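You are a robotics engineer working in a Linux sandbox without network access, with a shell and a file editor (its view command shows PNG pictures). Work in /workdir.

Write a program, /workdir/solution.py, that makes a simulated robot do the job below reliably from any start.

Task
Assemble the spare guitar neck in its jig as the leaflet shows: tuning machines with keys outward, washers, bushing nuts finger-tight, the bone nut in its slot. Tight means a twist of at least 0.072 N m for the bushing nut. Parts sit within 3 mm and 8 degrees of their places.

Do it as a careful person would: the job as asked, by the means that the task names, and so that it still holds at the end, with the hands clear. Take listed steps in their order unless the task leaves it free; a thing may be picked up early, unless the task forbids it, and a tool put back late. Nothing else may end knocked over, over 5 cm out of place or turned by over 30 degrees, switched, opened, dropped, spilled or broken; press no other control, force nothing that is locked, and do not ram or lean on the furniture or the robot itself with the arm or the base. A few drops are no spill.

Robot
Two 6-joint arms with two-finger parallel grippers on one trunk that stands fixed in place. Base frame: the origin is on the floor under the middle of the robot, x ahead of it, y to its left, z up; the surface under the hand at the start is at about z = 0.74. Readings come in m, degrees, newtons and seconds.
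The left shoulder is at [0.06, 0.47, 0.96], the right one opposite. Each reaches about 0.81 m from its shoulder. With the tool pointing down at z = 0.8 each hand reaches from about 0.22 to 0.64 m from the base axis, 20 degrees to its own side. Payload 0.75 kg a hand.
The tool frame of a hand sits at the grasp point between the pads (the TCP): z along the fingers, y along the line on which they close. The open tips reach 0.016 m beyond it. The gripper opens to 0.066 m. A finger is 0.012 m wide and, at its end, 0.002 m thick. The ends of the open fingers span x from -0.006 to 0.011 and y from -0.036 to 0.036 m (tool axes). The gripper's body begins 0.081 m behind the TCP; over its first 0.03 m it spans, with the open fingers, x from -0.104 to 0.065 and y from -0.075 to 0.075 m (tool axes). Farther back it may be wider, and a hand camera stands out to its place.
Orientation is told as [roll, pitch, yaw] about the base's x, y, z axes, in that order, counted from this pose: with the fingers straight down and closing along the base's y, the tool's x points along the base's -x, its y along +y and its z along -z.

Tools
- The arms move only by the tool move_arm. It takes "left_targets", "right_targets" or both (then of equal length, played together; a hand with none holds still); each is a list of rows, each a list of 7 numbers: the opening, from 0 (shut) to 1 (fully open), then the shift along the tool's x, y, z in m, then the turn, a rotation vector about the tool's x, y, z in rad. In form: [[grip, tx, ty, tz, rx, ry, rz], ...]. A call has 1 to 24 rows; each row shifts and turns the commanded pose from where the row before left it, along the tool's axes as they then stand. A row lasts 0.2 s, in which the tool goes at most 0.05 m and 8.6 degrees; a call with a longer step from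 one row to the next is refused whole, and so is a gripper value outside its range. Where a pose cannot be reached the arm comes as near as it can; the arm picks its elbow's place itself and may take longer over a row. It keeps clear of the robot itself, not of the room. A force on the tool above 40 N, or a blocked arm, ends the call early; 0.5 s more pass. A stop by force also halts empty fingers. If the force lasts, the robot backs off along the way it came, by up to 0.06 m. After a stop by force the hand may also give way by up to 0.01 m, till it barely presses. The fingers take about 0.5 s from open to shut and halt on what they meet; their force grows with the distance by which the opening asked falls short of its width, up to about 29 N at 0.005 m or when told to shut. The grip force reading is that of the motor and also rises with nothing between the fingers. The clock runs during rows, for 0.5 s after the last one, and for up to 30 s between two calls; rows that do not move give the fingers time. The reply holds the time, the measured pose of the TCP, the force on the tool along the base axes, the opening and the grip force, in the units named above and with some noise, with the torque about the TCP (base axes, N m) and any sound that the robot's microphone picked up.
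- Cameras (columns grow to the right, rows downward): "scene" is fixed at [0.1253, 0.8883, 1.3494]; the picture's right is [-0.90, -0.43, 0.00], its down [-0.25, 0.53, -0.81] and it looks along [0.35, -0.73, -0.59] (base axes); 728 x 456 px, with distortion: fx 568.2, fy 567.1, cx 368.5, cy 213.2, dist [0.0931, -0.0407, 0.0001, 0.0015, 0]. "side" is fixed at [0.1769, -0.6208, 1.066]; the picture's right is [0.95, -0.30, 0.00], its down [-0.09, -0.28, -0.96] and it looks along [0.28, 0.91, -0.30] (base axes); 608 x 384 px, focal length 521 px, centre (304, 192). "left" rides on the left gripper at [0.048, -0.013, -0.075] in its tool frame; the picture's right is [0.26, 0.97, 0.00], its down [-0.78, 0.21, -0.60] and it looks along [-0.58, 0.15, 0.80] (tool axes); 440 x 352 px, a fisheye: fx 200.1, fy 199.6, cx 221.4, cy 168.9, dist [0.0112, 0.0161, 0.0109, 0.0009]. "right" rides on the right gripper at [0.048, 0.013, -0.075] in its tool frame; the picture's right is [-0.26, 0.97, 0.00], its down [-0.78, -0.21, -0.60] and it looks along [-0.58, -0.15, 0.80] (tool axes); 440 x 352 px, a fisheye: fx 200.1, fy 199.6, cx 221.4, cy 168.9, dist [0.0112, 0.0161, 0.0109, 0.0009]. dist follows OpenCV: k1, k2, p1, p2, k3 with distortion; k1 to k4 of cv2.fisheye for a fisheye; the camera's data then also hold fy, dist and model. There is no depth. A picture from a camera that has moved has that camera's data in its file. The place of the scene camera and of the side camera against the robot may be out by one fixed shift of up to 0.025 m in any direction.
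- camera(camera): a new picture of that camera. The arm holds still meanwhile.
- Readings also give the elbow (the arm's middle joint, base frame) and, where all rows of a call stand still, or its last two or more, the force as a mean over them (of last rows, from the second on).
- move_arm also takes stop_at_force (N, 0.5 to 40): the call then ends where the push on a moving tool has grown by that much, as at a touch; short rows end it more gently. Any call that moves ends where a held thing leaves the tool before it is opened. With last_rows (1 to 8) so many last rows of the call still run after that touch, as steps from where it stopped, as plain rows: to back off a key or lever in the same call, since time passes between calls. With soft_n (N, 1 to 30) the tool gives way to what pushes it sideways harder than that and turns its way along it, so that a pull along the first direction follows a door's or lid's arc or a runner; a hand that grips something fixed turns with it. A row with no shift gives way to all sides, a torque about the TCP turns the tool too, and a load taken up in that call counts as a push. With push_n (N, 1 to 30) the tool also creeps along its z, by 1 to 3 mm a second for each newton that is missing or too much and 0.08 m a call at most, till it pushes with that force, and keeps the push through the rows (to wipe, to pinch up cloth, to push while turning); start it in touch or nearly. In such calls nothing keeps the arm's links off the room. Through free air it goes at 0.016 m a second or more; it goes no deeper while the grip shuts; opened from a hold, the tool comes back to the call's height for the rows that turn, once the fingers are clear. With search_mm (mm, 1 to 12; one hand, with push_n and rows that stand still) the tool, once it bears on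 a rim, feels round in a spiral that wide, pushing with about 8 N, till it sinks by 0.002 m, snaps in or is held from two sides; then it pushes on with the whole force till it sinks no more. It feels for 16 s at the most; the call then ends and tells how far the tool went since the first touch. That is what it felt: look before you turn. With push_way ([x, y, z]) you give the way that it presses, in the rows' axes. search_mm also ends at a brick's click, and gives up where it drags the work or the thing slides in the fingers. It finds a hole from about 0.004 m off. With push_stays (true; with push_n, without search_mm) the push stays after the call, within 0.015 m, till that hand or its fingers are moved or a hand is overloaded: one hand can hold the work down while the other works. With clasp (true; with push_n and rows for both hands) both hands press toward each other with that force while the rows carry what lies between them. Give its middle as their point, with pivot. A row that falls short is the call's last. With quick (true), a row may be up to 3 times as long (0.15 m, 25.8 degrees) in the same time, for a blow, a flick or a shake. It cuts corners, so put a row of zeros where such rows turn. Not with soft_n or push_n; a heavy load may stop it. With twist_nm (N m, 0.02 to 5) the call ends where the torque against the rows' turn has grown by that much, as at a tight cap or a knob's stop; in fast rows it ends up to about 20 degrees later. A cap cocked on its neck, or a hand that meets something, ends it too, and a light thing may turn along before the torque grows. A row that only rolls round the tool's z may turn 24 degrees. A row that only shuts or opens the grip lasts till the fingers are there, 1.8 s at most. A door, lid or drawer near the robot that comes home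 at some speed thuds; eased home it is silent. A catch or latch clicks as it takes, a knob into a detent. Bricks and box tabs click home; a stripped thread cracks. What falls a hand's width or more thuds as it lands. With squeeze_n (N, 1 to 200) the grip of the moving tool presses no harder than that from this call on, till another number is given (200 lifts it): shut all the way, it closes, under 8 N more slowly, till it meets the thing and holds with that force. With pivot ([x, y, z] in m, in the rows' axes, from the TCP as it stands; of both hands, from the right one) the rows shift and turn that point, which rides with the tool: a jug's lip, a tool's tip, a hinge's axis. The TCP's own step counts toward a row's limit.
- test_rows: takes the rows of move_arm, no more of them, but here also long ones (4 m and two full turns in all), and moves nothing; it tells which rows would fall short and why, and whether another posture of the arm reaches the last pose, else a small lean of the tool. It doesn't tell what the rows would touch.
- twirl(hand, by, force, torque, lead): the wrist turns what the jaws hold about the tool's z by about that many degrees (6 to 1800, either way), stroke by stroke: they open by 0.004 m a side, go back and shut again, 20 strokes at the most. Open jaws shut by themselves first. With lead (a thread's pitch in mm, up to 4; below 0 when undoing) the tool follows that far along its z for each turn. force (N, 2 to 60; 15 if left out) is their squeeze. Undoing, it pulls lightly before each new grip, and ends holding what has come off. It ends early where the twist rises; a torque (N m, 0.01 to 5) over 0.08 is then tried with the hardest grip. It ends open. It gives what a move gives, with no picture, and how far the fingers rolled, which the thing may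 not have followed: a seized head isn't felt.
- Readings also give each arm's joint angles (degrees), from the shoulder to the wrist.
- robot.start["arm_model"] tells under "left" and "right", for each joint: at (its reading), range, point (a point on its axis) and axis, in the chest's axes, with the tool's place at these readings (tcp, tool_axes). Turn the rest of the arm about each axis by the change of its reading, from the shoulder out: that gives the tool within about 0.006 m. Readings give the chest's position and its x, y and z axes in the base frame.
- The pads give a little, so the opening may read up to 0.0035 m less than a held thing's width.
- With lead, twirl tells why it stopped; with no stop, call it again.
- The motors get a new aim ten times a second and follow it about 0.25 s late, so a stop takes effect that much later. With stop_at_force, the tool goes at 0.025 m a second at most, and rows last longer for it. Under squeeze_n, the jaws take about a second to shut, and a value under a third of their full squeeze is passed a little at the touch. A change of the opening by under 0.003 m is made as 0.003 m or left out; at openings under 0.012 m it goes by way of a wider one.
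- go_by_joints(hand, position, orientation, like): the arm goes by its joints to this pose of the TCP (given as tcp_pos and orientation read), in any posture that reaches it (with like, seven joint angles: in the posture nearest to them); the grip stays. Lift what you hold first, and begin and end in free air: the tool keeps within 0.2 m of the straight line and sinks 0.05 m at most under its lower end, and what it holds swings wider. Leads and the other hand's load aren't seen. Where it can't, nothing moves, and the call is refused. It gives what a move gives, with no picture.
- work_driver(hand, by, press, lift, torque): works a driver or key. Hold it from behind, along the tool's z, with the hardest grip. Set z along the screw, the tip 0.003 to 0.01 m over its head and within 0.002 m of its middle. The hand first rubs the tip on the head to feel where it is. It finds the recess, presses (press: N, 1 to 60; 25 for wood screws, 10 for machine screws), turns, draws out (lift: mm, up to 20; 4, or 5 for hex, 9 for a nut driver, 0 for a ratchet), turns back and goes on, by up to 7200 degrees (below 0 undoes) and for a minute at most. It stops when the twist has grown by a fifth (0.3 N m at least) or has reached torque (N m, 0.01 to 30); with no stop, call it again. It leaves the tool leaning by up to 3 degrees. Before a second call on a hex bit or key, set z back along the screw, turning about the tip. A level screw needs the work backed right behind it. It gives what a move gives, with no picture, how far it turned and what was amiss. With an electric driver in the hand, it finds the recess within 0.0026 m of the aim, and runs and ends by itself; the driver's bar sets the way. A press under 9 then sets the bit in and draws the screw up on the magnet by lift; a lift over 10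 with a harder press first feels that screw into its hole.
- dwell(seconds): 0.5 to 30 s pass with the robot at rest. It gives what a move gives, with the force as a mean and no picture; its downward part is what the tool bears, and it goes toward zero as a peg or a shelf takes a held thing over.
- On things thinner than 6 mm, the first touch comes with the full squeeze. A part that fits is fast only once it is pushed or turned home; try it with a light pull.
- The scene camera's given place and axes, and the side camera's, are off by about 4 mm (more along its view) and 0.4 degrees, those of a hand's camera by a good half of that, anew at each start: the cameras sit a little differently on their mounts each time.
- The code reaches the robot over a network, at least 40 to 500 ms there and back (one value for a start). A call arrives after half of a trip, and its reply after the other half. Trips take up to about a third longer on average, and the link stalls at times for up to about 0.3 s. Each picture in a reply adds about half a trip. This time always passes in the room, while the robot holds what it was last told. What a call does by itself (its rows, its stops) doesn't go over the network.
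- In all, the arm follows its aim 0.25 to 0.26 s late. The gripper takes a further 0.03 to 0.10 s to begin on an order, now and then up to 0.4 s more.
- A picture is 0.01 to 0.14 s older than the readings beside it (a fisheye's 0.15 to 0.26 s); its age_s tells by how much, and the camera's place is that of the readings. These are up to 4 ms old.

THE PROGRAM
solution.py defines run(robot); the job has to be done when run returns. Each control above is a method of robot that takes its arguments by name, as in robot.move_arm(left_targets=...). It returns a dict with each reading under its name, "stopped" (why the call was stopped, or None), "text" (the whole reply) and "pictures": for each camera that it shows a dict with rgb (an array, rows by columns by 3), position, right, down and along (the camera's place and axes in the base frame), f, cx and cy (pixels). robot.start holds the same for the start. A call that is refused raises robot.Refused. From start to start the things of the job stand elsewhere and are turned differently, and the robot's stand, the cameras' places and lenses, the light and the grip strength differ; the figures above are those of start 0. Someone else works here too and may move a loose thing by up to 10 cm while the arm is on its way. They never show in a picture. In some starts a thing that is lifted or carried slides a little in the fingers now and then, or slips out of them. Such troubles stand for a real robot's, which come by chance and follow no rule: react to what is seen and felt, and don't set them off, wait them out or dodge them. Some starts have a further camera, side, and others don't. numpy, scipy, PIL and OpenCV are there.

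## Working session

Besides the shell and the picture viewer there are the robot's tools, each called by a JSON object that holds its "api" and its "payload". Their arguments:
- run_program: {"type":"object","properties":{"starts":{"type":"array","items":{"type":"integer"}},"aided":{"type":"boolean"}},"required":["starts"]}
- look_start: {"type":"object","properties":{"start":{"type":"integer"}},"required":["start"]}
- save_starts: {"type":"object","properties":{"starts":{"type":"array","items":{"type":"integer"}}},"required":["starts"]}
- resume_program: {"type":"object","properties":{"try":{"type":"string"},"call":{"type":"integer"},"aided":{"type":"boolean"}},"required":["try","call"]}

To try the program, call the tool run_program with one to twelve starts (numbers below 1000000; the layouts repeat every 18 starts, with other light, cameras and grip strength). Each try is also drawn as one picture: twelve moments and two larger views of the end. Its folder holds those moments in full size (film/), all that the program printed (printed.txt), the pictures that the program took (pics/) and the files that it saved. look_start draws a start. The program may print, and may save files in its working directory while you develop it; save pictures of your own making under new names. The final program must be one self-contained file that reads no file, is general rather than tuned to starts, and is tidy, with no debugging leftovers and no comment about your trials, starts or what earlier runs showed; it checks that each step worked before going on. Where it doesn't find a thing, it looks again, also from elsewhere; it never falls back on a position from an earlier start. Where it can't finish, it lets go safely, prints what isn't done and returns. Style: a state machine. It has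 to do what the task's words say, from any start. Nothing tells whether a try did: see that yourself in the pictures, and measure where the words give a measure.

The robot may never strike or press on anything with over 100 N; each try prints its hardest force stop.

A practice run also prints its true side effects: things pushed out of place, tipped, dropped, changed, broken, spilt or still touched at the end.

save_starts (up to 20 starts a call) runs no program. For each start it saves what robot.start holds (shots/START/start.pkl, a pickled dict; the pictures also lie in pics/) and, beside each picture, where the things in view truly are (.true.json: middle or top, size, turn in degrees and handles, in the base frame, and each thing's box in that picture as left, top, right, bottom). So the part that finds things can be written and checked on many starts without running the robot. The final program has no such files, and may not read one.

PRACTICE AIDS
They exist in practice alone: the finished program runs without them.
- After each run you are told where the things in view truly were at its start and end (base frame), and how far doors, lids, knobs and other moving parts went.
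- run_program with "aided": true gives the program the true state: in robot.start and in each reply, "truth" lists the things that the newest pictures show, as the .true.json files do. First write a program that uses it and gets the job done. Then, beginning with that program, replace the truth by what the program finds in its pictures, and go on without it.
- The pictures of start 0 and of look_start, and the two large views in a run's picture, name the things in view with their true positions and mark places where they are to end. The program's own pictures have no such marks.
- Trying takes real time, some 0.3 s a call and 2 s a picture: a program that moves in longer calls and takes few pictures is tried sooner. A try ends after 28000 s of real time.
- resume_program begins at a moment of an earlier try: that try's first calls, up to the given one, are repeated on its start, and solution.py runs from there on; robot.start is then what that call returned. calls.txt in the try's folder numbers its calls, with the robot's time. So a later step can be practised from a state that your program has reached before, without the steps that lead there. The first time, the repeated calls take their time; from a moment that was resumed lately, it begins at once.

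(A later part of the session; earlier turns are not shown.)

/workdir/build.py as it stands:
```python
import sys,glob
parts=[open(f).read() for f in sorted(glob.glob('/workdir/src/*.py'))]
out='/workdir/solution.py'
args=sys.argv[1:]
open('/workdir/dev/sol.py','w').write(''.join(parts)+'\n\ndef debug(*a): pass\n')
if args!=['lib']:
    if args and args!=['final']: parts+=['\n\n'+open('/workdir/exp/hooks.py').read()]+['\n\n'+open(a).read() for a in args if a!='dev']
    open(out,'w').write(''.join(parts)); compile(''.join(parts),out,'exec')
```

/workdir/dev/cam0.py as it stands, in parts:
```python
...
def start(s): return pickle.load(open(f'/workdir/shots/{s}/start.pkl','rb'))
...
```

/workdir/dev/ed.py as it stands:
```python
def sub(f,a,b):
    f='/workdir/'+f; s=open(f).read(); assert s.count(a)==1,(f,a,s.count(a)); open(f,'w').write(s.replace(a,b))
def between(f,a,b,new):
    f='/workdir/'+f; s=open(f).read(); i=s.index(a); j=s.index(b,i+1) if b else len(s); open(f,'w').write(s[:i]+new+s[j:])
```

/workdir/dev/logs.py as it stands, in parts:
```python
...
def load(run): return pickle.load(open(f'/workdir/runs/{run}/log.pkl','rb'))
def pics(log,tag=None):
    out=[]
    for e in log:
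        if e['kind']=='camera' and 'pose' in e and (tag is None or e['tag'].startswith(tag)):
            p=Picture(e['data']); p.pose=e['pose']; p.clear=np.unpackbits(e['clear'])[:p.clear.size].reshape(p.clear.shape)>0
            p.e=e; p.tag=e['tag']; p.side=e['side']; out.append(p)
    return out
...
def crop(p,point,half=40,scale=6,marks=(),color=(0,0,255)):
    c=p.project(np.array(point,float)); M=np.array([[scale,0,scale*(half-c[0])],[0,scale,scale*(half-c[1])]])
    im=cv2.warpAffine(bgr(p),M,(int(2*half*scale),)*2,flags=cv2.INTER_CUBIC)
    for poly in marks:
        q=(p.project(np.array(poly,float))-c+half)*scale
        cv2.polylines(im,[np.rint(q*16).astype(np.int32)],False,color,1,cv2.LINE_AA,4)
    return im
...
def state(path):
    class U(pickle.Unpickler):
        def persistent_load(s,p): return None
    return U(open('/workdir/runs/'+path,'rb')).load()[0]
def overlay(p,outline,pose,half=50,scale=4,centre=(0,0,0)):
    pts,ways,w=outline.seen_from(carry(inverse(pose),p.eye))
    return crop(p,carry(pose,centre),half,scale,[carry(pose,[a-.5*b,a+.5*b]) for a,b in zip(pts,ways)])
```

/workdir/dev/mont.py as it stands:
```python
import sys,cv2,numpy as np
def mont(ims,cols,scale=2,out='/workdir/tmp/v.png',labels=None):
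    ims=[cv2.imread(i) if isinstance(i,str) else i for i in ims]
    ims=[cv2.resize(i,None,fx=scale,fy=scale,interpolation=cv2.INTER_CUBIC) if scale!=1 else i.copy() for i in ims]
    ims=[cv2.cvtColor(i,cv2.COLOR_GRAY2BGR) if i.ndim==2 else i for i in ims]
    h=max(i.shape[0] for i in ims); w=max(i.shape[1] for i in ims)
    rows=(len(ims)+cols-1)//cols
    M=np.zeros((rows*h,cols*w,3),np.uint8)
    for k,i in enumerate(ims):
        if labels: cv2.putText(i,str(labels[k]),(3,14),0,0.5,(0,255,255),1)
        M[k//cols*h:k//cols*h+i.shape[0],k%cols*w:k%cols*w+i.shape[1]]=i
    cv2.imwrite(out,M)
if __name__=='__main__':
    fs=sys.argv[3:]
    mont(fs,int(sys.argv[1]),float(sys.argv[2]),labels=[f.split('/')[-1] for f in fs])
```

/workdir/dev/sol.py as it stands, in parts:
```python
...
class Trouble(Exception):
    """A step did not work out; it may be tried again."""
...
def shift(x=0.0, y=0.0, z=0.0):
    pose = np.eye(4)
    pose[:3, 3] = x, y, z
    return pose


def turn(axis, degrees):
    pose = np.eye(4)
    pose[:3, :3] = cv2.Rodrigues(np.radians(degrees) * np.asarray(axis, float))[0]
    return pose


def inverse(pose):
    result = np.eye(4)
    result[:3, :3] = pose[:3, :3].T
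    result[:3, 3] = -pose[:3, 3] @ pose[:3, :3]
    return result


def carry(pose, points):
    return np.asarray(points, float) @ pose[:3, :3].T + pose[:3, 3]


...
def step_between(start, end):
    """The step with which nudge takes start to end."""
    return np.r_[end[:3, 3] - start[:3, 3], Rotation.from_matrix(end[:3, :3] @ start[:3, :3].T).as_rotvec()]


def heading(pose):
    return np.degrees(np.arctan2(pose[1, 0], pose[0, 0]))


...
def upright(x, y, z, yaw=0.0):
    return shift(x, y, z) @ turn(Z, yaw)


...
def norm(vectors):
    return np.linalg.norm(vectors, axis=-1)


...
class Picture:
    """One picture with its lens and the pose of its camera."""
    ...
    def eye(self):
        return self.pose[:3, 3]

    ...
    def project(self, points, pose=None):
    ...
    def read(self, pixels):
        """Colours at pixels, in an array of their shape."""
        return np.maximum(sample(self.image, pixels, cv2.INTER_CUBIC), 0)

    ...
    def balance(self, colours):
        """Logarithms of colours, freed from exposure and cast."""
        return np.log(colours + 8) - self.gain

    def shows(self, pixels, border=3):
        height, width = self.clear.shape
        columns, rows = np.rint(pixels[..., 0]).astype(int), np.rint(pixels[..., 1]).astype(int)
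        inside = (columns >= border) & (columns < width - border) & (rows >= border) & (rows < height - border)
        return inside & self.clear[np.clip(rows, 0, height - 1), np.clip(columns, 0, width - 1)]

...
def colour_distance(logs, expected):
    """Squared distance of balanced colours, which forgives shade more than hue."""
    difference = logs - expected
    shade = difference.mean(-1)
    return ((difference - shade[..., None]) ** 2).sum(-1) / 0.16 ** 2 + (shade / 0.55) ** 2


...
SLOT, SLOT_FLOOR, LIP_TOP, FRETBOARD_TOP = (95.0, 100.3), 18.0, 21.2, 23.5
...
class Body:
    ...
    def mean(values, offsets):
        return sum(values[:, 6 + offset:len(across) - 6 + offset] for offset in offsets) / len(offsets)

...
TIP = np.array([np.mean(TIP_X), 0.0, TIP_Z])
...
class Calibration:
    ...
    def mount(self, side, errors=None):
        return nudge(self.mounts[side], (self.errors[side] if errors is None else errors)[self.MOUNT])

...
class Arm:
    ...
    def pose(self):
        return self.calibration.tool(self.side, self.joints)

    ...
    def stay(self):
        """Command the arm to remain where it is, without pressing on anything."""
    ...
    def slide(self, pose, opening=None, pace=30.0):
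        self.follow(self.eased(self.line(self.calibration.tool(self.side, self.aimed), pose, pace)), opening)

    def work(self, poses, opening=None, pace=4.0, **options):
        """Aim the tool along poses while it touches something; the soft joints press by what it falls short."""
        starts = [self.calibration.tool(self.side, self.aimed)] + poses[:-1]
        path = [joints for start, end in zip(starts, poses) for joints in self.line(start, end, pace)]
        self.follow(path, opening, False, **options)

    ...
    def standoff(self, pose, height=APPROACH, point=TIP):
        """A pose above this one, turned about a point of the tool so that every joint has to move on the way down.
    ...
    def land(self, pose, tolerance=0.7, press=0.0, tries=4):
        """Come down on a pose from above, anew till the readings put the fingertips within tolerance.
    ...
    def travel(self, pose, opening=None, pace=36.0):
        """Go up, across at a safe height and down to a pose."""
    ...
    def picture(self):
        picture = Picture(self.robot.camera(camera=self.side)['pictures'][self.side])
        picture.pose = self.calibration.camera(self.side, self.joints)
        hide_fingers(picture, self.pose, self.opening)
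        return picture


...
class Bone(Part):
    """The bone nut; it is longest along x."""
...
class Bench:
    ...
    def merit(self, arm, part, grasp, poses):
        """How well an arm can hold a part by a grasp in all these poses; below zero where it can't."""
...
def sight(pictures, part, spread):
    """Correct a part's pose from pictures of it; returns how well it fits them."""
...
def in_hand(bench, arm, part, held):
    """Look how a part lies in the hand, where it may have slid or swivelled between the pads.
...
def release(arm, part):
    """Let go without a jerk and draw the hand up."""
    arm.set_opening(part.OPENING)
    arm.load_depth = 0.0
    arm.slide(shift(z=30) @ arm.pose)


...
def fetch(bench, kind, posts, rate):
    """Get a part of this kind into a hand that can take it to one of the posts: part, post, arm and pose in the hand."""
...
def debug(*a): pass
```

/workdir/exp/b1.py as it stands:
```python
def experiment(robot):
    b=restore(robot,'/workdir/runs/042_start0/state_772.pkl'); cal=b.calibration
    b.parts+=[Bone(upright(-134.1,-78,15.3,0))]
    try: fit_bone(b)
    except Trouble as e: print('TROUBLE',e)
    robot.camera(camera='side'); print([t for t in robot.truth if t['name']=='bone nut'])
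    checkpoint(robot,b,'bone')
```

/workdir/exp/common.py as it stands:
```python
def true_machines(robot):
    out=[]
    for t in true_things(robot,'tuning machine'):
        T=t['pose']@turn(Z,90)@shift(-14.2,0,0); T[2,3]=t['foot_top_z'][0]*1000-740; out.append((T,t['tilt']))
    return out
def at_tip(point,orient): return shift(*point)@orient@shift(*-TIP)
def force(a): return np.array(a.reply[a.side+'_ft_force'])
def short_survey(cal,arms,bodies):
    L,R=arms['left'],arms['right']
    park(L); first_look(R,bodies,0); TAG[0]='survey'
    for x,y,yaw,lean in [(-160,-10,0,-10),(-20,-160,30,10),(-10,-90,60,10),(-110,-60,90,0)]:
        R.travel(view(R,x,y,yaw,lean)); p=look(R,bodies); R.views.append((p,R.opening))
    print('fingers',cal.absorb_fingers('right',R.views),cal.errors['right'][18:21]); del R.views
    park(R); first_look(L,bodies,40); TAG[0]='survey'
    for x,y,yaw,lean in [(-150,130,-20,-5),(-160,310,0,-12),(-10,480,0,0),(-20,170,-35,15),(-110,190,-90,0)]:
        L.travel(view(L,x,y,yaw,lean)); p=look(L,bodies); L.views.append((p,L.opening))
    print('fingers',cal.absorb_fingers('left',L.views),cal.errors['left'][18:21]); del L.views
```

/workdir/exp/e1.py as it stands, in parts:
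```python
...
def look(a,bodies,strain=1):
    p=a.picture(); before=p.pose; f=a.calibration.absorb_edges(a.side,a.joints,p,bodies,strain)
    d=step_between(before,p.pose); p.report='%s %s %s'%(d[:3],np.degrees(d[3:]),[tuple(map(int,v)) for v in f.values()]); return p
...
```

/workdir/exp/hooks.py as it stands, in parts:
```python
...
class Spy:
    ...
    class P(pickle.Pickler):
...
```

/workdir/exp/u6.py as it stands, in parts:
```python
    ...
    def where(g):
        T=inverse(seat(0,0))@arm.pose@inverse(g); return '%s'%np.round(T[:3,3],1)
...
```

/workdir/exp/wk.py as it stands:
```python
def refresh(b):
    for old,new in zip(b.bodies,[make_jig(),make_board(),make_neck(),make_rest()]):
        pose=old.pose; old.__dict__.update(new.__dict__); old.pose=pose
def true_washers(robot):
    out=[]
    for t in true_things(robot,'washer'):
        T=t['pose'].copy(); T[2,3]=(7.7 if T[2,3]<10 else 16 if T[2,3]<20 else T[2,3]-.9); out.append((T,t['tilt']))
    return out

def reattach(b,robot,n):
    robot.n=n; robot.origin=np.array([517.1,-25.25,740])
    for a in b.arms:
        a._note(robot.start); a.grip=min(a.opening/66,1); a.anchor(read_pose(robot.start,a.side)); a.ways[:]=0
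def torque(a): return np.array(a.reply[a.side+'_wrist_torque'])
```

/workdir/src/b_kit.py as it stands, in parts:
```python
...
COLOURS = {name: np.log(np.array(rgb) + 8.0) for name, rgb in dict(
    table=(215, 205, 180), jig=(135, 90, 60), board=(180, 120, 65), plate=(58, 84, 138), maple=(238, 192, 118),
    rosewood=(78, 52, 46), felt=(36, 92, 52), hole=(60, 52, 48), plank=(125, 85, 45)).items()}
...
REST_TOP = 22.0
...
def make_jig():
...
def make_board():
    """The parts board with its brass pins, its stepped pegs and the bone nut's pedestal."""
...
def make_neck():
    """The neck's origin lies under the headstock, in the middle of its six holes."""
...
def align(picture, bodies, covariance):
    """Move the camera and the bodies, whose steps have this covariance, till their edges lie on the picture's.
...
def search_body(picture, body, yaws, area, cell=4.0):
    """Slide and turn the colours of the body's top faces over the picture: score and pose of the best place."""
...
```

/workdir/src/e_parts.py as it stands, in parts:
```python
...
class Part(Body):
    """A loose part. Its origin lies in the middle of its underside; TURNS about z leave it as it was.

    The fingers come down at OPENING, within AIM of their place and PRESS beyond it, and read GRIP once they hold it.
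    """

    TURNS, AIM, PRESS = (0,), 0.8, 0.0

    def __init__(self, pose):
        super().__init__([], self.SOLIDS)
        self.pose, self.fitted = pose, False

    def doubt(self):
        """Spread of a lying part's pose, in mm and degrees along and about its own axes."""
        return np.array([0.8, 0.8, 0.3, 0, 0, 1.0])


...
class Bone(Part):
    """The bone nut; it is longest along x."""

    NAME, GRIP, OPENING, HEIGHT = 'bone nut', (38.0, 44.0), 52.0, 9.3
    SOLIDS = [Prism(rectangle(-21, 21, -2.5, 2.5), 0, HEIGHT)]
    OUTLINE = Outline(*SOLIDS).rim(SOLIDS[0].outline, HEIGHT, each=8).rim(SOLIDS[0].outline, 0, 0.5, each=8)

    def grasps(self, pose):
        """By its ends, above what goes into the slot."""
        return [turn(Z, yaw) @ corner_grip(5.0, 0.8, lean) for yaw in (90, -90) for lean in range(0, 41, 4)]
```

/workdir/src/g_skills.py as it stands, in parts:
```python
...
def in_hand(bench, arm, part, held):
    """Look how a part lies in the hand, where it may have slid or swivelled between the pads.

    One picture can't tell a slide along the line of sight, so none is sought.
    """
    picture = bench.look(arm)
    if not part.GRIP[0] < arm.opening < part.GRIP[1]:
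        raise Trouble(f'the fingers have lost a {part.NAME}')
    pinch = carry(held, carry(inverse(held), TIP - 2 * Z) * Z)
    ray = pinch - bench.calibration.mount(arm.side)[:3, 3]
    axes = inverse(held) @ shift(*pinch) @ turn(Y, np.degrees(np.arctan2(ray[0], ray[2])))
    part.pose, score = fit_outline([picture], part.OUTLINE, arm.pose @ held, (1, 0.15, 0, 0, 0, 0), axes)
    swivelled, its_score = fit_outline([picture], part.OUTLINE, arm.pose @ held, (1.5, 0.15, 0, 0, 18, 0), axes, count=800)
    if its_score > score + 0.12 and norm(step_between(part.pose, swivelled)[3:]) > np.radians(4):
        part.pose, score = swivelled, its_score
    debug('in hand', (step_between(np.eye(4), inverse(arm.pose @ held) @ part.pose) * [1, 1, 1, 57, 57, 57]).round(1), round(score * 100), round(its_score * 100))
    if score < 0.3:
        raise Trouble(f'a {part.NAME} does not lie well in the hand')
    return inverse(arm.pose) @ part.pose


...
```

View /workdir/start0/pics/000_scene.png

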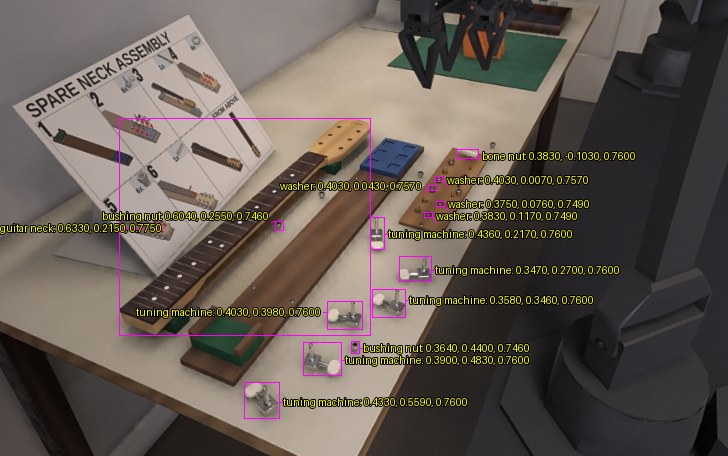

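```bash
cd /workdir && cat runs/045_start0/debug.txt; cat runs/045_start0/printed.txt | head -20; ls runs; ls shots shots/0 shots/0/pics; du -sh runs; df -h /workdir
```

```text
0 fetch bone nut [-134.1  -78.    15.3] None left 24 None
774 sight bone nut [-1.1  0.4 -0.2  0.  -0.  -0.6] 1.3
776 sight bone nut [ 0.1 -0.   0.1 -0.  -0.   0.2] 1.27
786 landed [-0.3  0.1 -0.8]
787 picked [-0.2  1.1 -0.4] 40.8
789 in hand [-0.3 -0.5  0.6 -0.  -0.  -0. ] 64 68
791 in hand [-0.2 -0.1  0.1 -0.   0.  -0. ] 54 65
801 bone landed [-0.3 -1.6  2.5] 0.1
802 bone pushed [-3.  -1.4  2.2] -0.3
803 bone down [-0.9 -1.7  0. ] -0.3
805 in hand [-0.4  0.1 -0.1 -0.  -0.  -0. ] 80 84
815 bone landed [-0.1 -1.5  1.7] 0.0
816 bone pushed [-1.4 -1.5  2.7] -0.2
818 bone down [-1.4 -2.1 -0.2] -0.3
820 in hand [-0.  0. -0.  0.  0.  0.] 78 78
824 bone landed [-0.2 -1.9  2.9] -0.2
825 bone pushed [-2.3 -1.3  3.4] -0.2
827 bone down [-1.3 -1.7 -0.2] -0.2
829 in hand [-0.2 -0.   0.  -0.   0.   0. ] 79 86
839 bone landed [ 0.1 -1.3  2.8] -0.1
840 bone pushed [-1.3 -1.2  2.8] -0.2
842 bone down [-1.2 -1.9  0. ] -0.3
844 in hand [ 0.1  0.7  0.1  5.3 -0.  -0. ] 89 89
856 bone landed [-0.4 -2.9  3.7] -0.3
857 bone pushed [-1.3 -0.8  2.7] -0.0
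859 bone down [-0.8 -2.2  0.3] -0.0
TROUBLE the bone nut does not go into its slot
[{'name': 'bone nut', 'centre': [0.518, 0.072, 0.814], 'size': [0.005, 0.042, 0.01], 'yaw': -87.0, 'tilt': 5, 'foot_top_z': [0.808, 0.82]}]
== checkpoint bone call 861 t=1946
002_start0
004_start0
005_start0
005_start20
006_start0
006_start20
007_start0
008_start0
008_start13
008_start23
009_start0
010_start0
011_start0
012_start0
013_start0
014_start0
014_start23
015_start0
016_start0
016_start23
017_start23
018_start0
018_start23
019_start0
020_start0
021_start0
022_start0
023_start0
024_start0
025_start0
026_start0
027_start0
028_start0
029_start0
030_start0
031_start0
032_start0
033_start0
034_start0
035_start0
036_start1
036_start10
036_start5
037_start0
038_start0
039_start0
039_start1
039_start2
040_start0
041_start0
042_start0
043_start0
044_start0
045_start0
shots:
0
1
10
1013
11
12
13
14
15
16
17
18
2
23
29
3
36
4
41
5
6
7
8
9

shots/0:
pics
start.pkl

shots/0/pics:
000_left.json
000_left.png
000_left.true.json
000_right.json
000_right.png
000_right.true.json
000_scene.json
000_scene.png
000_scene.true.json
000_side.json
000_side.png
000_side.true.json
1.1G	runs
Filesystem      Size  Used Avail Use% Mounted on
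/dev/vda        252G  2.7G   79G   4% /
```

```bash
cd /workdir && cat > src/j_bone.py <<'EOF'


# ---------------------------------------------------------------- the bone nut

LIP = LIP_TOP - SLOT_FLOOR


def slot_pose(bench):
    return bench.neck.pose @ shift(0, np.mean(SLOT), SLOT_FLOOR)


def seat_bone(bench, arm, bone, held):
    """Set the bone nut on the slot's lip, slide it against the fretboard's end and work it down there."""
    def tool(x, y, z, yaw=0.0):
        return slot_pose(bench) @ upright(x, y, z, yaw) @ inverse(held)

    def offset():
        return (inverse(slot_pose(bench)) @ arm.pose @ held)[:3, 3]

    back = -3.5
    arm.travel(arm.standoff(tool(0, back, LIP)))
    for attempt in range(5):
        held = in_hand(bench, arm, bone, held)
        arm.land(tool(0, back, LIP), 1.0, press=1.5)
        debug('bone landed', offset())
        if offset()[2] > LIP + 1.4:
            back -= 1.2
        else:
            arm.work([tool(0, 4 + attempt, LIP - 2)], pace=1.5)
            debug('bone pushed', offset())
            arm.work([tool(0, 3, -3, yaw * (1 + attempt / 2)) for yaw in (0, 1.2, -1.2, 0.8, -0.8, 0)] + [tool(0, 0, -5)], pace=3)
            debug('bone down', offset())
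            if offset()[2] < LIP - 1.5 and abs(offset()[1]) < 3.2:
                break
        arm.slide(arm.standoff(tool(0, back, LIP)))
    else:
        raise Trouble('the bone nut does not go into its slot')
    aim = np.array([0.0, offset()[1], -3.0])
    for _ in range(6):
        if abs(offset()[0]) < 0.6:
            break
        aim[0] -= np.clip(offset()[0], -1.5, 1.5)
        arm.work([tool(*aim)], pace=1.0)
        debug('bone centred', offset())
    arm.stay()
    bone.pose = slot_pose(bench) @ shift(offset()[0])
    release(arm, bone)


def fit_bone(bench):
    model = Bone(np.eye(4))
    bone, _, arm, held = fetch(bench, Bone, [None], lambda _, arm, grasp: bench.merit(
        arm, model, grasp, [slot_pose(bench) @ shift(0, y, z) for y, z in ((-5, LIP), (5, 0))]))
    seat_bone(bench, arm, bone, held)
    sight([bench.look(arm)], bone, (1, 0.3, 1, 3, 1, 1))
    bone.fitted = True
EOF
python3 build.py exp/e1.py exp/common.py exp/wk.py exp/b1.py
```

```text
(no output)
```

{"api": "resume_program", "payload": {"try": "042_start0", "call": 772, "aided": true}}

```text
start 0: the program ran to its end; ended at 1970 s after 139 calls; force stops 0; side effects: nk nut is still touched; picture: runs/046_start0/film.png
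truly, at the start (base frame, m): guitar neck middle [0.633, 0.215, 0.775], turned -90.0 degrees; tuning machine middle [0.39, 0.483, 0.76], turned 97.0 degrees; washer middle [0.383, 0.117, 0.749], turned -96.0 degrees; tuning machine middle [0.358, 0.346, 0.76], turned -98.0 degrees; washer middle [0.375, 0.076, 0.749], turned -71.0 degrees; tuning machine middle [0.436, 0.217, 0.76], turned 27.0 degrees; washer middle [0.403, 0.043, 0.757], turned -90.0 degrees; tuning machine middle [0.403, 0.398, 0.76], turned -80.0 degrees; washer middle [0.403, 0.007, 0.757], turned -90.0 degrees; tuning machine middle [0.433, 0.559, 0.76], turned -110.0 degrees; washer middle [0.363, -0.029, 0.749], turned -91.0 degrees; tuning machine middle [0.347, 0.27, 0.76], turned -62.0 degrees; washer middle [0.403, -0.065, 0.757], turned -90.0 degrees; bone nut middle [0.383, -0.103, 0.76], turned -90.0 degrees; bushing nut middle [0.364, 0.44, 0.746], turned 124.0 degrees; bushing nut middle [0.604, 0.255, 0.746], turned -33.0 degrees
truly, at the end (base frame, m): guitar neck middle [0.518, 0.214, 0.783], turned -90.0 degrees; tuning machine middle [0.48, -0.065, 0.78], turned 90.0 degrees; washer middle [0.494, 0.015, 0.786], turned -161.0 degrees; tuning machine middle [0.554, -0.065, 0.78], turned -90.0 degrees; washer middle [0.54, 0.015, 0.786], turned -111.0 degrees; tuning machine middle [0.554, 0.015, 0.781], turned -91.0 degrees; tuning machine middle [0.48, 0.015, 0.781], turned 89.0 degrees; washer middle [0.541, -0.064, 0.786], turned -105.0 degrees; tuning machine middle [0.48, -0.025, 0.78], turned 89.0 degrees; tuning machine middle [0.554, -0.025, 0.781], turned -90.0 degrees; bone nut middle [0.517, 0.061, 0.811], turned -91.0 degrees; bushing nut middle [0.54, 0.015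, 0.785], turned 92.0 degrees; bushing nut middle [0.494, 0.015, 0.785], turned -89.0 degrees; bushing nut middle [0.584, 0.141, 0.746], turned -26.0 degrees; bushing nut middle [0.54, -0.025, 0.785], turned 178.0 degrees; bushing nut middle [0.354, 0.034, 0.754], turned -104.0 degrees
TROUBLE the bone nut does not go into its slot
[{'name': 'bone nut', 'centre': [0.517, 0.061, 0.811], 'size': [0.005, 0.042, 0.01], 'yaw': -91.0, 'tilt': 41, 'foot_top_z': [0.805, 0.817]}]
== checkpoint bone call 911 t=1970
```

```bash
cd /workdir && cat runs/046_start0/debug.txt; cat > tmp/s.py <<'EOF'
from logs import *
log=load('046_start0'); P=pics(log)
print([p.e['n'] for p in P])
b=state('046_start0/state_911.pkl')
ims=[crop(p,carry(p.pose@inverse(b.calibration.mount(p.side)),TIP),70,2.5) for p in P[:8]]
mont(ims,4,1,labels=[p.e['n'] for p in P[:8]])
EOF
PYTHONPATH=dev python3 tmp/s.py
```

```text
0 fetch bone nut [-134.1  -78.    15.3] None left 24 None
774 sight bone nut [-1.   0.4 -0.1 -0.   0.  -0.6] 1.26
776 sight bone nut [ 0.   0.3  0.1 -0.  -0.   0.3] 1.22
786 landed [-0.3  0.1 -0.7]
787 picked [-0.7 -0.5 -0.5] 40.8
789 in hand [-0.2  4.5  2.9 40.5  0.  -0. ] 71 71
791 in hand [ 0.1 -0.  -0.1  0.  -0.  -0. ] 132 141
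813 bone landed [ 0.2 -4.5 12.7]
815 in hand [ 0.1  0.   0.1  0.   0.  -0. ] 124 134
837 bone landed [ 0.5 -6.3 13. ]
839 in hand [ 0.1 -0.1 -2.6  0.   0.   0. ] 151 151
861 bone landed [ 0.4 -6.4 10.1]
863 in hand [ 0.2 -0.  -0.2  0.  -0.   0. ] 150 162
885 bone landed [ 0.3 -7.7 10.1]
887 in hand [ 0.2  0.1  2.9 -0.  -0.   0. ] 158 146
909 bone landed [ 0.3 -9.6 13.2]Traceback (most recent call last):
  File "/workdir/tmp/s.py", line 1, in <module>
    from logs import *
  File "/workdir/dev/logs.py", line 1, in <module>
    import pickle,sys,numpy as np,cv2
ModuleNotFoundError: No module named 'cv2'
```

View /workdir/tmp/v.png

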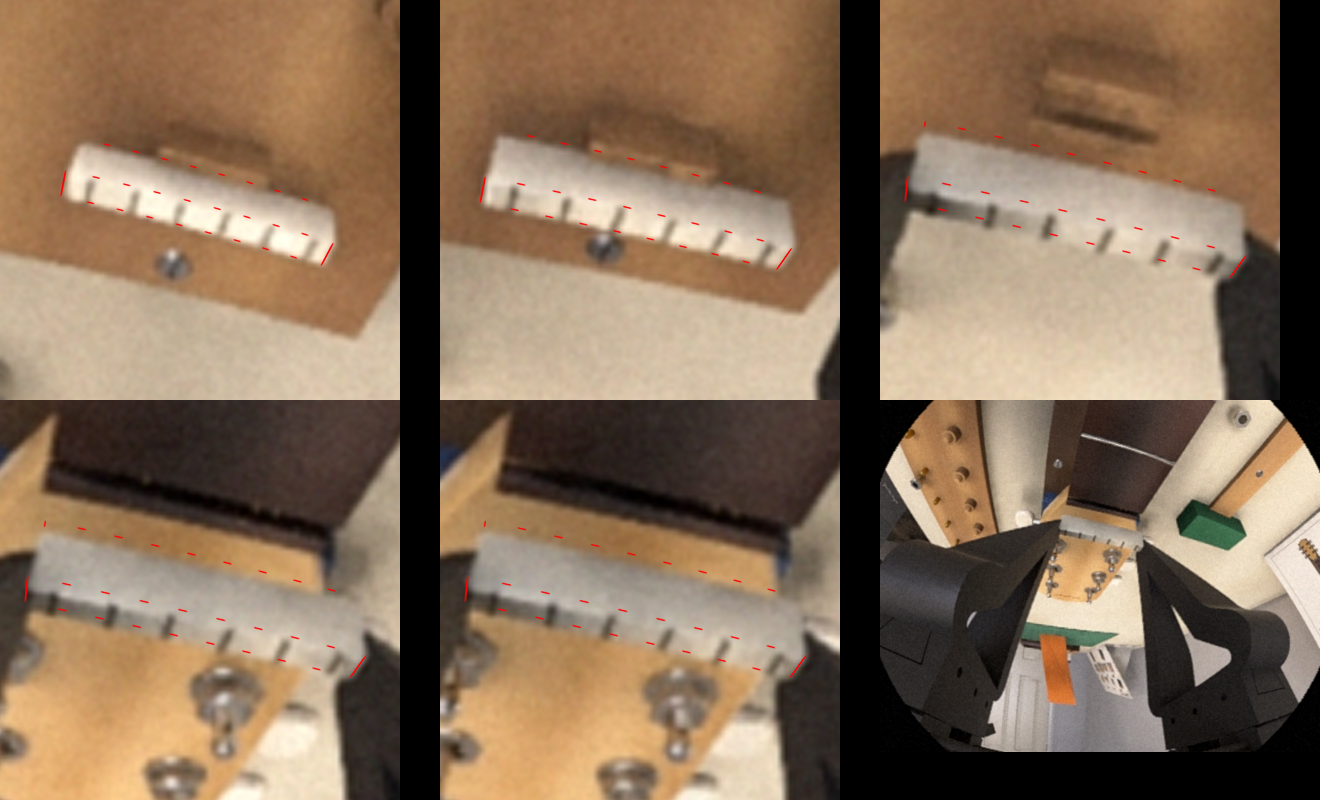

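```bash
cd /workdir && cat > tmp/e.py <<'EOF'
import sys; sys.path.insert(0,'/workdir/dev')
from ed import *
sub('src/g_skills.py',"""(1.5, 0.15, 0, 0, 18, 0), axes, count=800)
    if its_score > score + 0.12 and norm(step_between(part.pose, swivelled)[3:]) > np.radians(4):
""","""(1.5, 0.15, 0, 0, part.SWIVEL, 0), axes, count=800)
    angle = np.degrees(norm(step_between(part.pose, swivelled)[3:]))
    if angle > 4 and its_score > score + 0.12 + angle / 150:
""")
sub('src/e_parts.py',"    TURNS, AIM, PRESS = (0,), 0.8, 0.0\n","    TURNS, AIM, PRESS, SWIVEL = (0,), 0.8, 0.0, 18.0\n")
sub('src/e_parts.py',"""    NAME, GRIP, OPENING, HEIGHT = 'bone nut', (38.0, 44.0), 52.0, 9.3
""","""    NAME, GRIP, OPENING, SWIVEL, HEIGHT = 'bone nut', (38.0, 44.0), 52.0, 0.0, 9.3
""")
EOF
python3 tmp/e.py; python3 build.py exp/e1.py exp/common.py exp/wk.py exp/b1.py; echo $PYTHONPATH; cat > dev/py <<'EOF'
#!/bin/bash
PYTHONPATH=/workdir/dev:$PYTHONPATH exec python3 "$@"
EOF
chmod +x dev/py; dev/py -c "from logs import *; print('ok')"
```

```text
ok
```

{"api": "resume_program", "payload": {"try": "042_start0", "call": 772, "aided": true}}

```text
start 0: the program ran to its end; ended at 1861 s after 38 calls; force stops 0; side effects: none; picture: runs/047_start0/film.png
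truly, at the start (base frame, m): guitar neck middle [0.633, 0.215, 0.775], turned -90.0 degrees; tuning machine middle [0.39, 0.483, 0.76], turned 97.0 degrees; washer middle [0.383, 0.117, 0.749], turned -96.0 degrees; tuning machine middle [0.358, 0.346, 0.76], turned -98.0 degrees; washer middle [0.375, 0.076, 0.749], turned -71.0 degrees; tuning machine middle [0.436, 0.217, 0.76], turned 27.0 degrees; washer middle [0.403, 0.043, 0.757], turned -90.0 degrees; tuning machine middle [0.403, 0.398, 0.76], turned -80.0 degrees; washer middle [0.403, 0.007, 0.757], turned -90.0 degrees; tuning machine middle [0.433, 0.559, 0.76], turned -110.0 degrees; washer middle [0.363, -0.029, 0.749], turned -91.0 degrees; tuning machine middle [0.347, 0.27, 0.76], turned -62.0 degrees; washer middle [0.403, -0.065, 0.757], turned -90.0 degrees; bone nut middle [0.383, -0.103, 0.76], turned -90.0 degrees; bushing nut middle [0.364, 0.44, 0.746], turned 124.0 degrees; bushing nut middle [0.604, 0.255, 0.746], turned -33.0 degrees
truly, at the end (base frame, m): guitar neck middle [0.518, 0.214, 0.783], turned -90.0 degrees; tuning machine middle [0.48, -0.065, 0.78], turned 90.0 degrees; washer middle [0.494, 0.015, 0.786], turned -161.0 degrees; tuning machine middle [0.554, -0.065, 0.78], turned -90.0 degrees; washer middle [0.54, 0.015, 0.786], turned -111.0 degrees; tuning machine middle [0.554, 0.015, 0.781], turned -91.0 degrees; washer middle [0.54, -0.025, 0.786], turned -124.0 degrees; tuning machine middle [0.48, 0.015, 0.781], turned 89.0 degrees; washer middle [0.541, -0.064, 0.786], turned -105.0 degrees; tuning machine middle [0.48, -0.025, 0.78], turned 89.0 degrees; washer middle [0.495, -0.065, 0.786], turned -98.0 degrees; tuning machine middle [0.554, -0.025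, 0.781], turned -90.0 degrees; washer middle [0.496, -0.025, 0.786], turned -99.0 degrees; bone nut middle [0.517, 0.072, 0.795], turned -90.0 degrees; bushing nut middle [0.54, 0.015, 0.785], turned 92.0 degrees; bushing nut middle [0.494, 0.015, 0.785], turned -89.0 degrees
[{'name': 'bone nut', 'centre': [0.517, 0.072, 0.795], 'size': [0.005, 0.042, 0.01], 'yaw': -90.0, 'tilt': 0, 'foot_top_z': [0.79, 0.799]}]
== checkpoint bone call 810 t=1860
```

```bash
cd /workdir && cat runs/047_start0/debug.txt; ls runs/047_start0 runs/047_start0/film; python3 -c "
import cv2; im=cv2.imread('runs/047_start0/film.png'); print(im.shape)"
```

```text
0 fetch bone nut [-134.1  -78.    15.3] None left 24 None
774 sight bone nut [-0.5  0.4 -0.1 -0.   0.  -0.5] 1.31
776 sight bone nut [-0.2  0.2  0.  -0.  -0.  -0.1] 1.25
786 landed [-0.6 -0.2 -0.6]
787 picked [-0.3  0.4 -0.7] 40.8
789 in hand [-0.1 -0.3  0.4  0.   0.   0. ] 46 46
791 in hand [ 0. -0.  0. -0.  0. -0.] 34 34
801 bone landed [-0.2 -4.3  4.1]
802 bone pushed [-2.2 -1.1  3. ]
803 bone down [-1.2 -1.7  0.1]
804 bone centred [-1.  -1.6  0.1]
805 bone centred [-0.3 -1.6  0.3]
809 sight bone nut [ 0.3  0.   0.3  1.1 -0.9 -0.4] 0.98
runs/047_start0:
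calls.txt
debug.txt
film
film.png
log.pkl
pics
printed.txt
solution.py
state_810.pkl

runs/047_start0/film:
00_1801s.png
01_1801s.png
02_1801s.png
03_1801s.png
04_1801s.png
05_1801s.png
06_1861s.png
07_1861s.png
08_1861s.png
09_1861s.png
10_1861s.png
11_1861s.png
(1000, 1280, 3)
```

View /workdir/runs/047_start0/film.png

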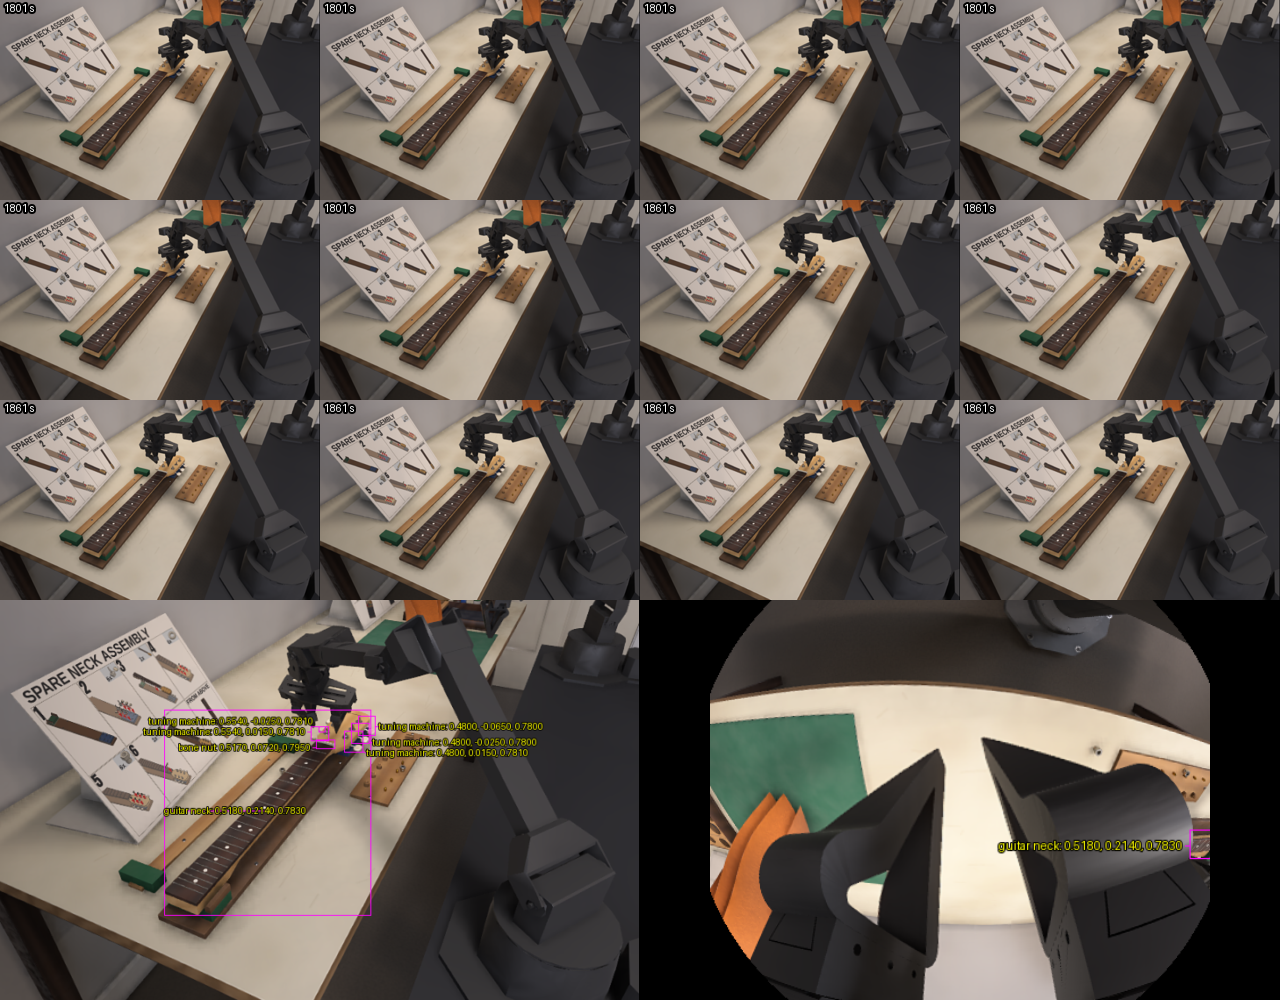

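```bash
cd /workdir && python3 build.py lib; cat > tmp/s.py <<'EOF'
from logs import *
log=load('047_start0'); P=pics(log)
print([p.e['n'] for p in P])
b=state('047_start0/state_810.pkl'); bone=b.parts[-1]
print(b.neck.pose[:3,3],bone.pose[:3,3])
ims=[crop(p,carry(p.pose@inverse(b.calibration.mount(p.side)),TIP),65,3.2) for p in P[1:4]]
ims+=[overlay(P[-1],Bone.OUTLINE,bone.pose,52,4,(0,0,5)),crop(P[-1],carry(bone.pose,(0,0,5)),52,4)]
mont(ims,3,1)
EOF
dev/py tmp/s.py
```

```text
[774, 776, 789, 791, 809]
[-0.68  0.5  31.52] [ 0.   98.22 49.71]
```

View /workdir/tmp/v.png

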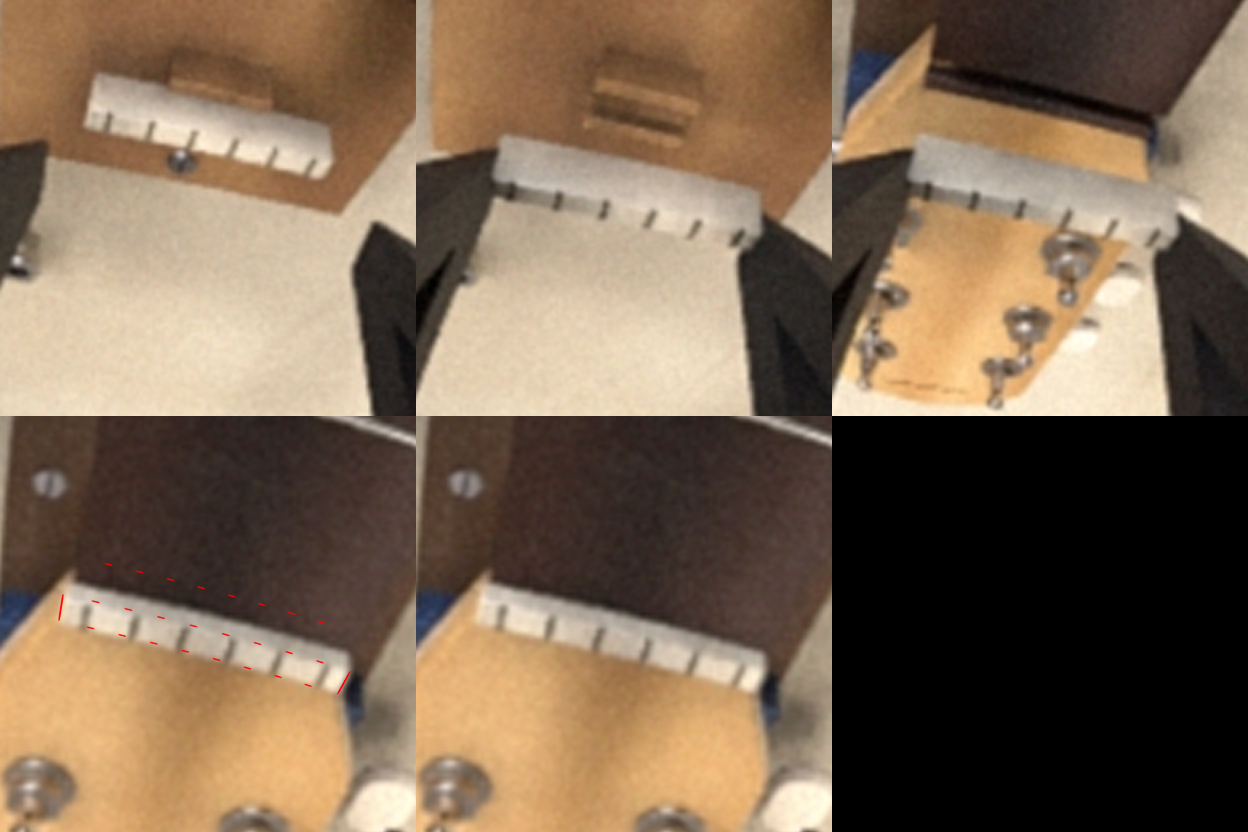

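```bash
cd /workdir; cat > tmp/e.py <<'EOF'
from ed import *
between('src/b_kit.py','def search_body(',None,'''def search_bodies(picture, bodies, yaws, area, cell=4.0):
    """Slide and turn the colours of the bodies' top faces over the picture.

    Returns the score of the best place and the motion that takes the bodies there.
    """
    grid = np.stack(np.meshgrid(np.arange(area[0], area[1], cell), np.arange(area[2], area[3], cell), [0.0],
                                indexing='ij'), -1)[:, :, 0]
    faces = sorted(((carry(body.pose, prism.upper), prism.material) for body in bodies for prism in body.prisms
                    if prism.host is None and prism.edges), key=lambda face: face[0][0, 2])
    layers = []
    for height, material in [(0.0, 'table')] + [(corners[0, 2], material) for corners, material in faces]:
        pixels = picture.project(grid + height * Z)
        likeness = np.exp(-0.25 * colour_distance(picture.balance(picture.read(pixels)), COLOURS[material]))
        layers.append(np.where(picture.shows(pixels), likeness, 0.3).astype(np.float32))
    corners = np.concatenate([face[0] for face in faces])
    middle = (corners.min(0) + corners.max(0)) / 2 * [1, 1, 0]
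    best = (-1.0, None)
    for yaw in yaws:
        motion = turn(Z, yaw) @ shift(*-middle)
        half = np.ceil(np.abs(carry(motion, corners)[:, :2]).max(0) / cell).astype(int) + 4
        labels = np.zeros(2 * half + 1, np.uint8)
        for index, face in enumerate(faces):
            outline = np.rint(16 * (carry(motion, face[0])[:, :2] / cell + half)[:, ::-1]).astype(np.int32)
            cv2.fillConvexPoly(labels, outline, index + 1, shift=4)
        masks = [(labels == 0) & (cv2.dilate(labels, np.ones((7, 7))) > 0)]
        masks += [labels == index + 1 for index in range(len(faces))]
        shares = np.sqrt([mask.sum() for mask in masks])
        score = 1.0
        for layer, mask, share in zip(layers, masks, shares):
            mean = cv2.filter2D(layer, -1, mask.astype(np.float32) / max(share ** 2, 1), borderType=cv2.BORDER_CONSTANT)
            score = score * (np.maximum(mean, 0) + 0.02) ** (share / shares.sum())
        if score.max() > best[0]:
            best = (float(score.max()), shift(*grid[np.unravel_index(score.argmax(), score.shape)]) @ motion)
    return best


def find_body(picture, body, level, area, turns=360):
    """Search an area for a body that stands at a level and looks alike after so many degrees; returns the score."""
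    body.pose = shift(z=level)
    for yaws in (np.arange(-turns / 2, turns / 2, 4), np.arange(-3, 3.1, 0.5)):
        score, motion = search_bodies(picture, [body], yaws, area)
        body.pose = motion @ body.pose
    return score
''')
EOF
dev/py tmp/e.py; python3 build.py lib; cat > tmp/s.py <<'EOF'
from logs import *
import glob,time
for d in sorted(glob.glob('shots/*'),key=lambda s:int(s[6:])):
    st=pickle.load(open(d+'/start.pkl','rb'))
    out=d[6:]
    for cam in ('scene',):
        p=Picture(st['pictures'][cam]); p.pose=shift(z=-740)@p.pose; t=time.time()
        jig,board,neck=make_jig(),make_board(),make_neck()
        s=[find_body(p,jig,0,(100,900,-500,700))]
        O=jig.pose; p.pose=inverse(O)@p.pose; jig.pose=np.eye(4)
        s+=[find_body(p,board,0,(-400,400,-400,800),180),find_body(p,neck,REST_TOP,(-400,400,-400,800))]
        c=[(b.pose[:2,3],round(heading(b.pose),1)) for b in(board,neck)]
        e=.01
        cov=np.diag(np.r_[15,15,15,np.radians([.5,.5,1.]),[e]*3,[1e-5]*3,8,8,e,1e-5,1e-5,.02,8,8,e,1e-5,1e-5,.02]**2)
        _,_,f=align(p,[jig,board,neck],cov)
        print(out,np.array(s),O[:2,3],round(heading(O),1),*[np.r_[a,b] for a,b in c],'->',*[np.r_[b.pose[:2,3],heading(b.pose)] for b in(board,neck)],np.ravel(f),round(time.time()-t,1))
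EOF
dev/py tmp/s.py
```

```text
0 [0.71 0.71 0.78] [524.  -35.2] 0.0 [-136.    32.    -0.5] [118.1   -8.24   0.5 ] -> [-135.61   36.54   -0.12] [118.1   -8.24   0.5 ] [ 97 101  28  29   0   0] 7.4
1 [0.59 0.61 0.74] [532.  -11.2] 0.0 [-136.   28.   -1.] [122.1   -0.24   0.5 ] -> [-136.   28.   -1.] [122.1   -0.24   0.5 ] [79 93  0  0  0  5] 7.5
2 [0.57 0.59 0.76] [530.19 -11.19] 0.5 [-140.    32.    -0.5] [114.1   -0.24   0.5 ] -> [-135.8    28.95   -0.45] [114.1   -0.24   0.5 ] [51 62  7 11  0  0] 7.4
3 [0.61 0.54 0.74] [526.19 -15.19] 0.5 [144.  28.  -9.] [116.19  -4.21   1.  ] -> [144.  28.  -9.] [116.19  -4.21   1.  ] [33 42  0  0  0  2] 7.2
4 [0.66 0.62 0.76] [532.38 -23.16] 1.0 [-132.    36.    -0.5] [120.    -0.25   0.  ] -> [-132.     35.64   -0.51] [115.2   -1.35  -0.03] [ 89 102   2   4  33  39] 6.7
5 [0.64 0.66 0.74] [ 432.  -115.2] 0.0 [-136.    32.    -0.5] [118.1   -4.24   0.5 ] -> [-136.26   32.94   -0.04] [118.1   -4.24   0.5 ] [54 62 30 31  0  0] 7.0
6 [0.42 0.64 0.67] [522.19 -31.19] 0.5 [-136.    40.    -0.5] [117.29 -20.03  18.  ] -> [-135.29   36.6    -0.27] [117.29 -20.03  18.  ] [15 17 13 13  0  0] 5.4
7 [0.56 0.64 0.64] [534.19 -19.19] 0.5 [-140.   32.   -1.] [-148.26  -44.62  -14.  ] -> [-140.   32.   -1.] [-161.55  -41.51  -13.39] [50 68  0  5  1 31] 5.6
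8 [0.65 0.62 0.76] [ 472.  -107.2] 0.0 [-136.    32.    -0.5] [120.    -0.25   0.  ] -> [-136.    32.    -0.5] [122.28  -0.27   0.3 ] [70 77  0  0  7  7] 6.4
9 [0.64 0.62 0.76] [526.19 -27.19] 0.5 [-136.   32.   -1.] [121.9   -4.24  -0.5 ] -> [-140.59   32.09   -1.18] [114.05  -3.27  -0.18] [14 15  2  2 63 73] 6.0
10 [0.65 0.63 0.75] [528.   -3.2] 0.0 [-136.   24.   -1.] [125.9   -4.24  -0.5 ] -> [-135.64   23.99   -0.24] [116.27  -2.58  -0.05] [ 84 105   2   2   8   8] 6.7
11 [0.63 0.6  0.76] [520.38 -15.16] 1.0 [-136.    32.    -2.5] [124.    -4.25   0.  ] -> [-136.    32.    -2.5] [120.76  -4.73  -0.19] [ 2  2  0  0 50 57] 5.0
12 [0.63 0.56 0.75] [546.19  -3.19] 0.5 [-132.    28.    -0.5] [135.81  -8.21  -1.  ] -> [-132.    28.    -0.5] [122.88  -5.11  -0.18] [17 18  0  0 37 65] 7.0
13 [0.58 0.57 0.68] [ 466.19 -103.19] 0.5 [-136.    28.    -0.5] [122.1   -8.24   0.5 ] -> [-136.    28.    -0.5] [114.79  -7.37  -0.22] [79 87  0  0 22 46] 5.2
14 [0.52 0.68 0.69] [519.62 -31.16] -1.0 [-132.   36.    1.] [134.26  19.27   3.5 ] -> [-131.49   35.24    0.75] [134.26  19.27   3.5 ] [ 0  4 35 39  0  0] 5.3
15 [0.7  0.65 0.75] [540.38  -7.16] 1.0 [-132.   48.   -1.] [134.1   -8.24   0.5 ] -> [-132.   48.   -1.] [124.61  -8.11   0.2 ] [23 26  0  2 42 64] 5.6
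16 [0.7  0.66 0.78] [ 472.  -127.2] 0.0 [-132.    36.    -0.5] [122.1    3.76   0.5 ] -> [-135.61   36.01   -0.16] [122.1    3.76   0.5 ] [ 93 108   8   8   0   0] 5.9
17 [0.62 0.61 0.67] [520.  -23.2] 0.0 [-136.    32.    -0.5] [116.    -4.25   0.  ] -> [-136.     32.03   -0.46] [116.    -4.25   0.  ] [33 33  7  8  0  0] 5.7
18 [0.66 0.72 0.64] [520.  -43.2] 0.0 [-136.    36.    -0.5] [-145.22  112.79  -32.  ] -> [-136.    36.    -0.5] [-150.53  117.25  -31.45] [17 34  0  0  5 40] 4.6
23 [0.5  0.53 0.69] [ 412.  -111.2] 0.0 [112.  52.   3.] [117.94  -4.87  -2.5 ] -> [112.  52.   3.] [117.94  -4.87  -2.5 ] [0 0 0 0 0 0] 6.0
29 [0.67 0.64 0.77] [520.  -15.2] 0.0 [-132.    32.    -0.5] [122.1    3.76   0.5 ] -> [-131.99   33.81   -0.39] [122.1    3.76   0.5 ] [102 108   9   9   0   0] 5.4
36 [0.63 0.59 0.75] [528.38 -11.16] 1.0 [-140.   28.   -1.] [126.1   -4.24   0.5 ] -> [-136.68   35.11   -0.34] [126.1   -4.24   0.5 ] [115 128  16  16   0   3] 4.5
41 [0.69 0.57 0.76] [ 420.  -115.2] 0.0 [-132.    36.    -0.5] [122.1    3.76   0.5 ] -> [-131.41   36.1     0.01] [122.1    3.76   0.5 ] [ 0  0 29 30  0  0] 4.7
1013 [0.59 0.57 0.74] [ 420.  -107.2] 0.0 [148.   24.  -12.5] [118.1   -4.24   0.5 ] -> [148.   24.  -12.5] [118.1   -4.24   0.5 ] [32 50  0  0  0  0] 5.6
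```

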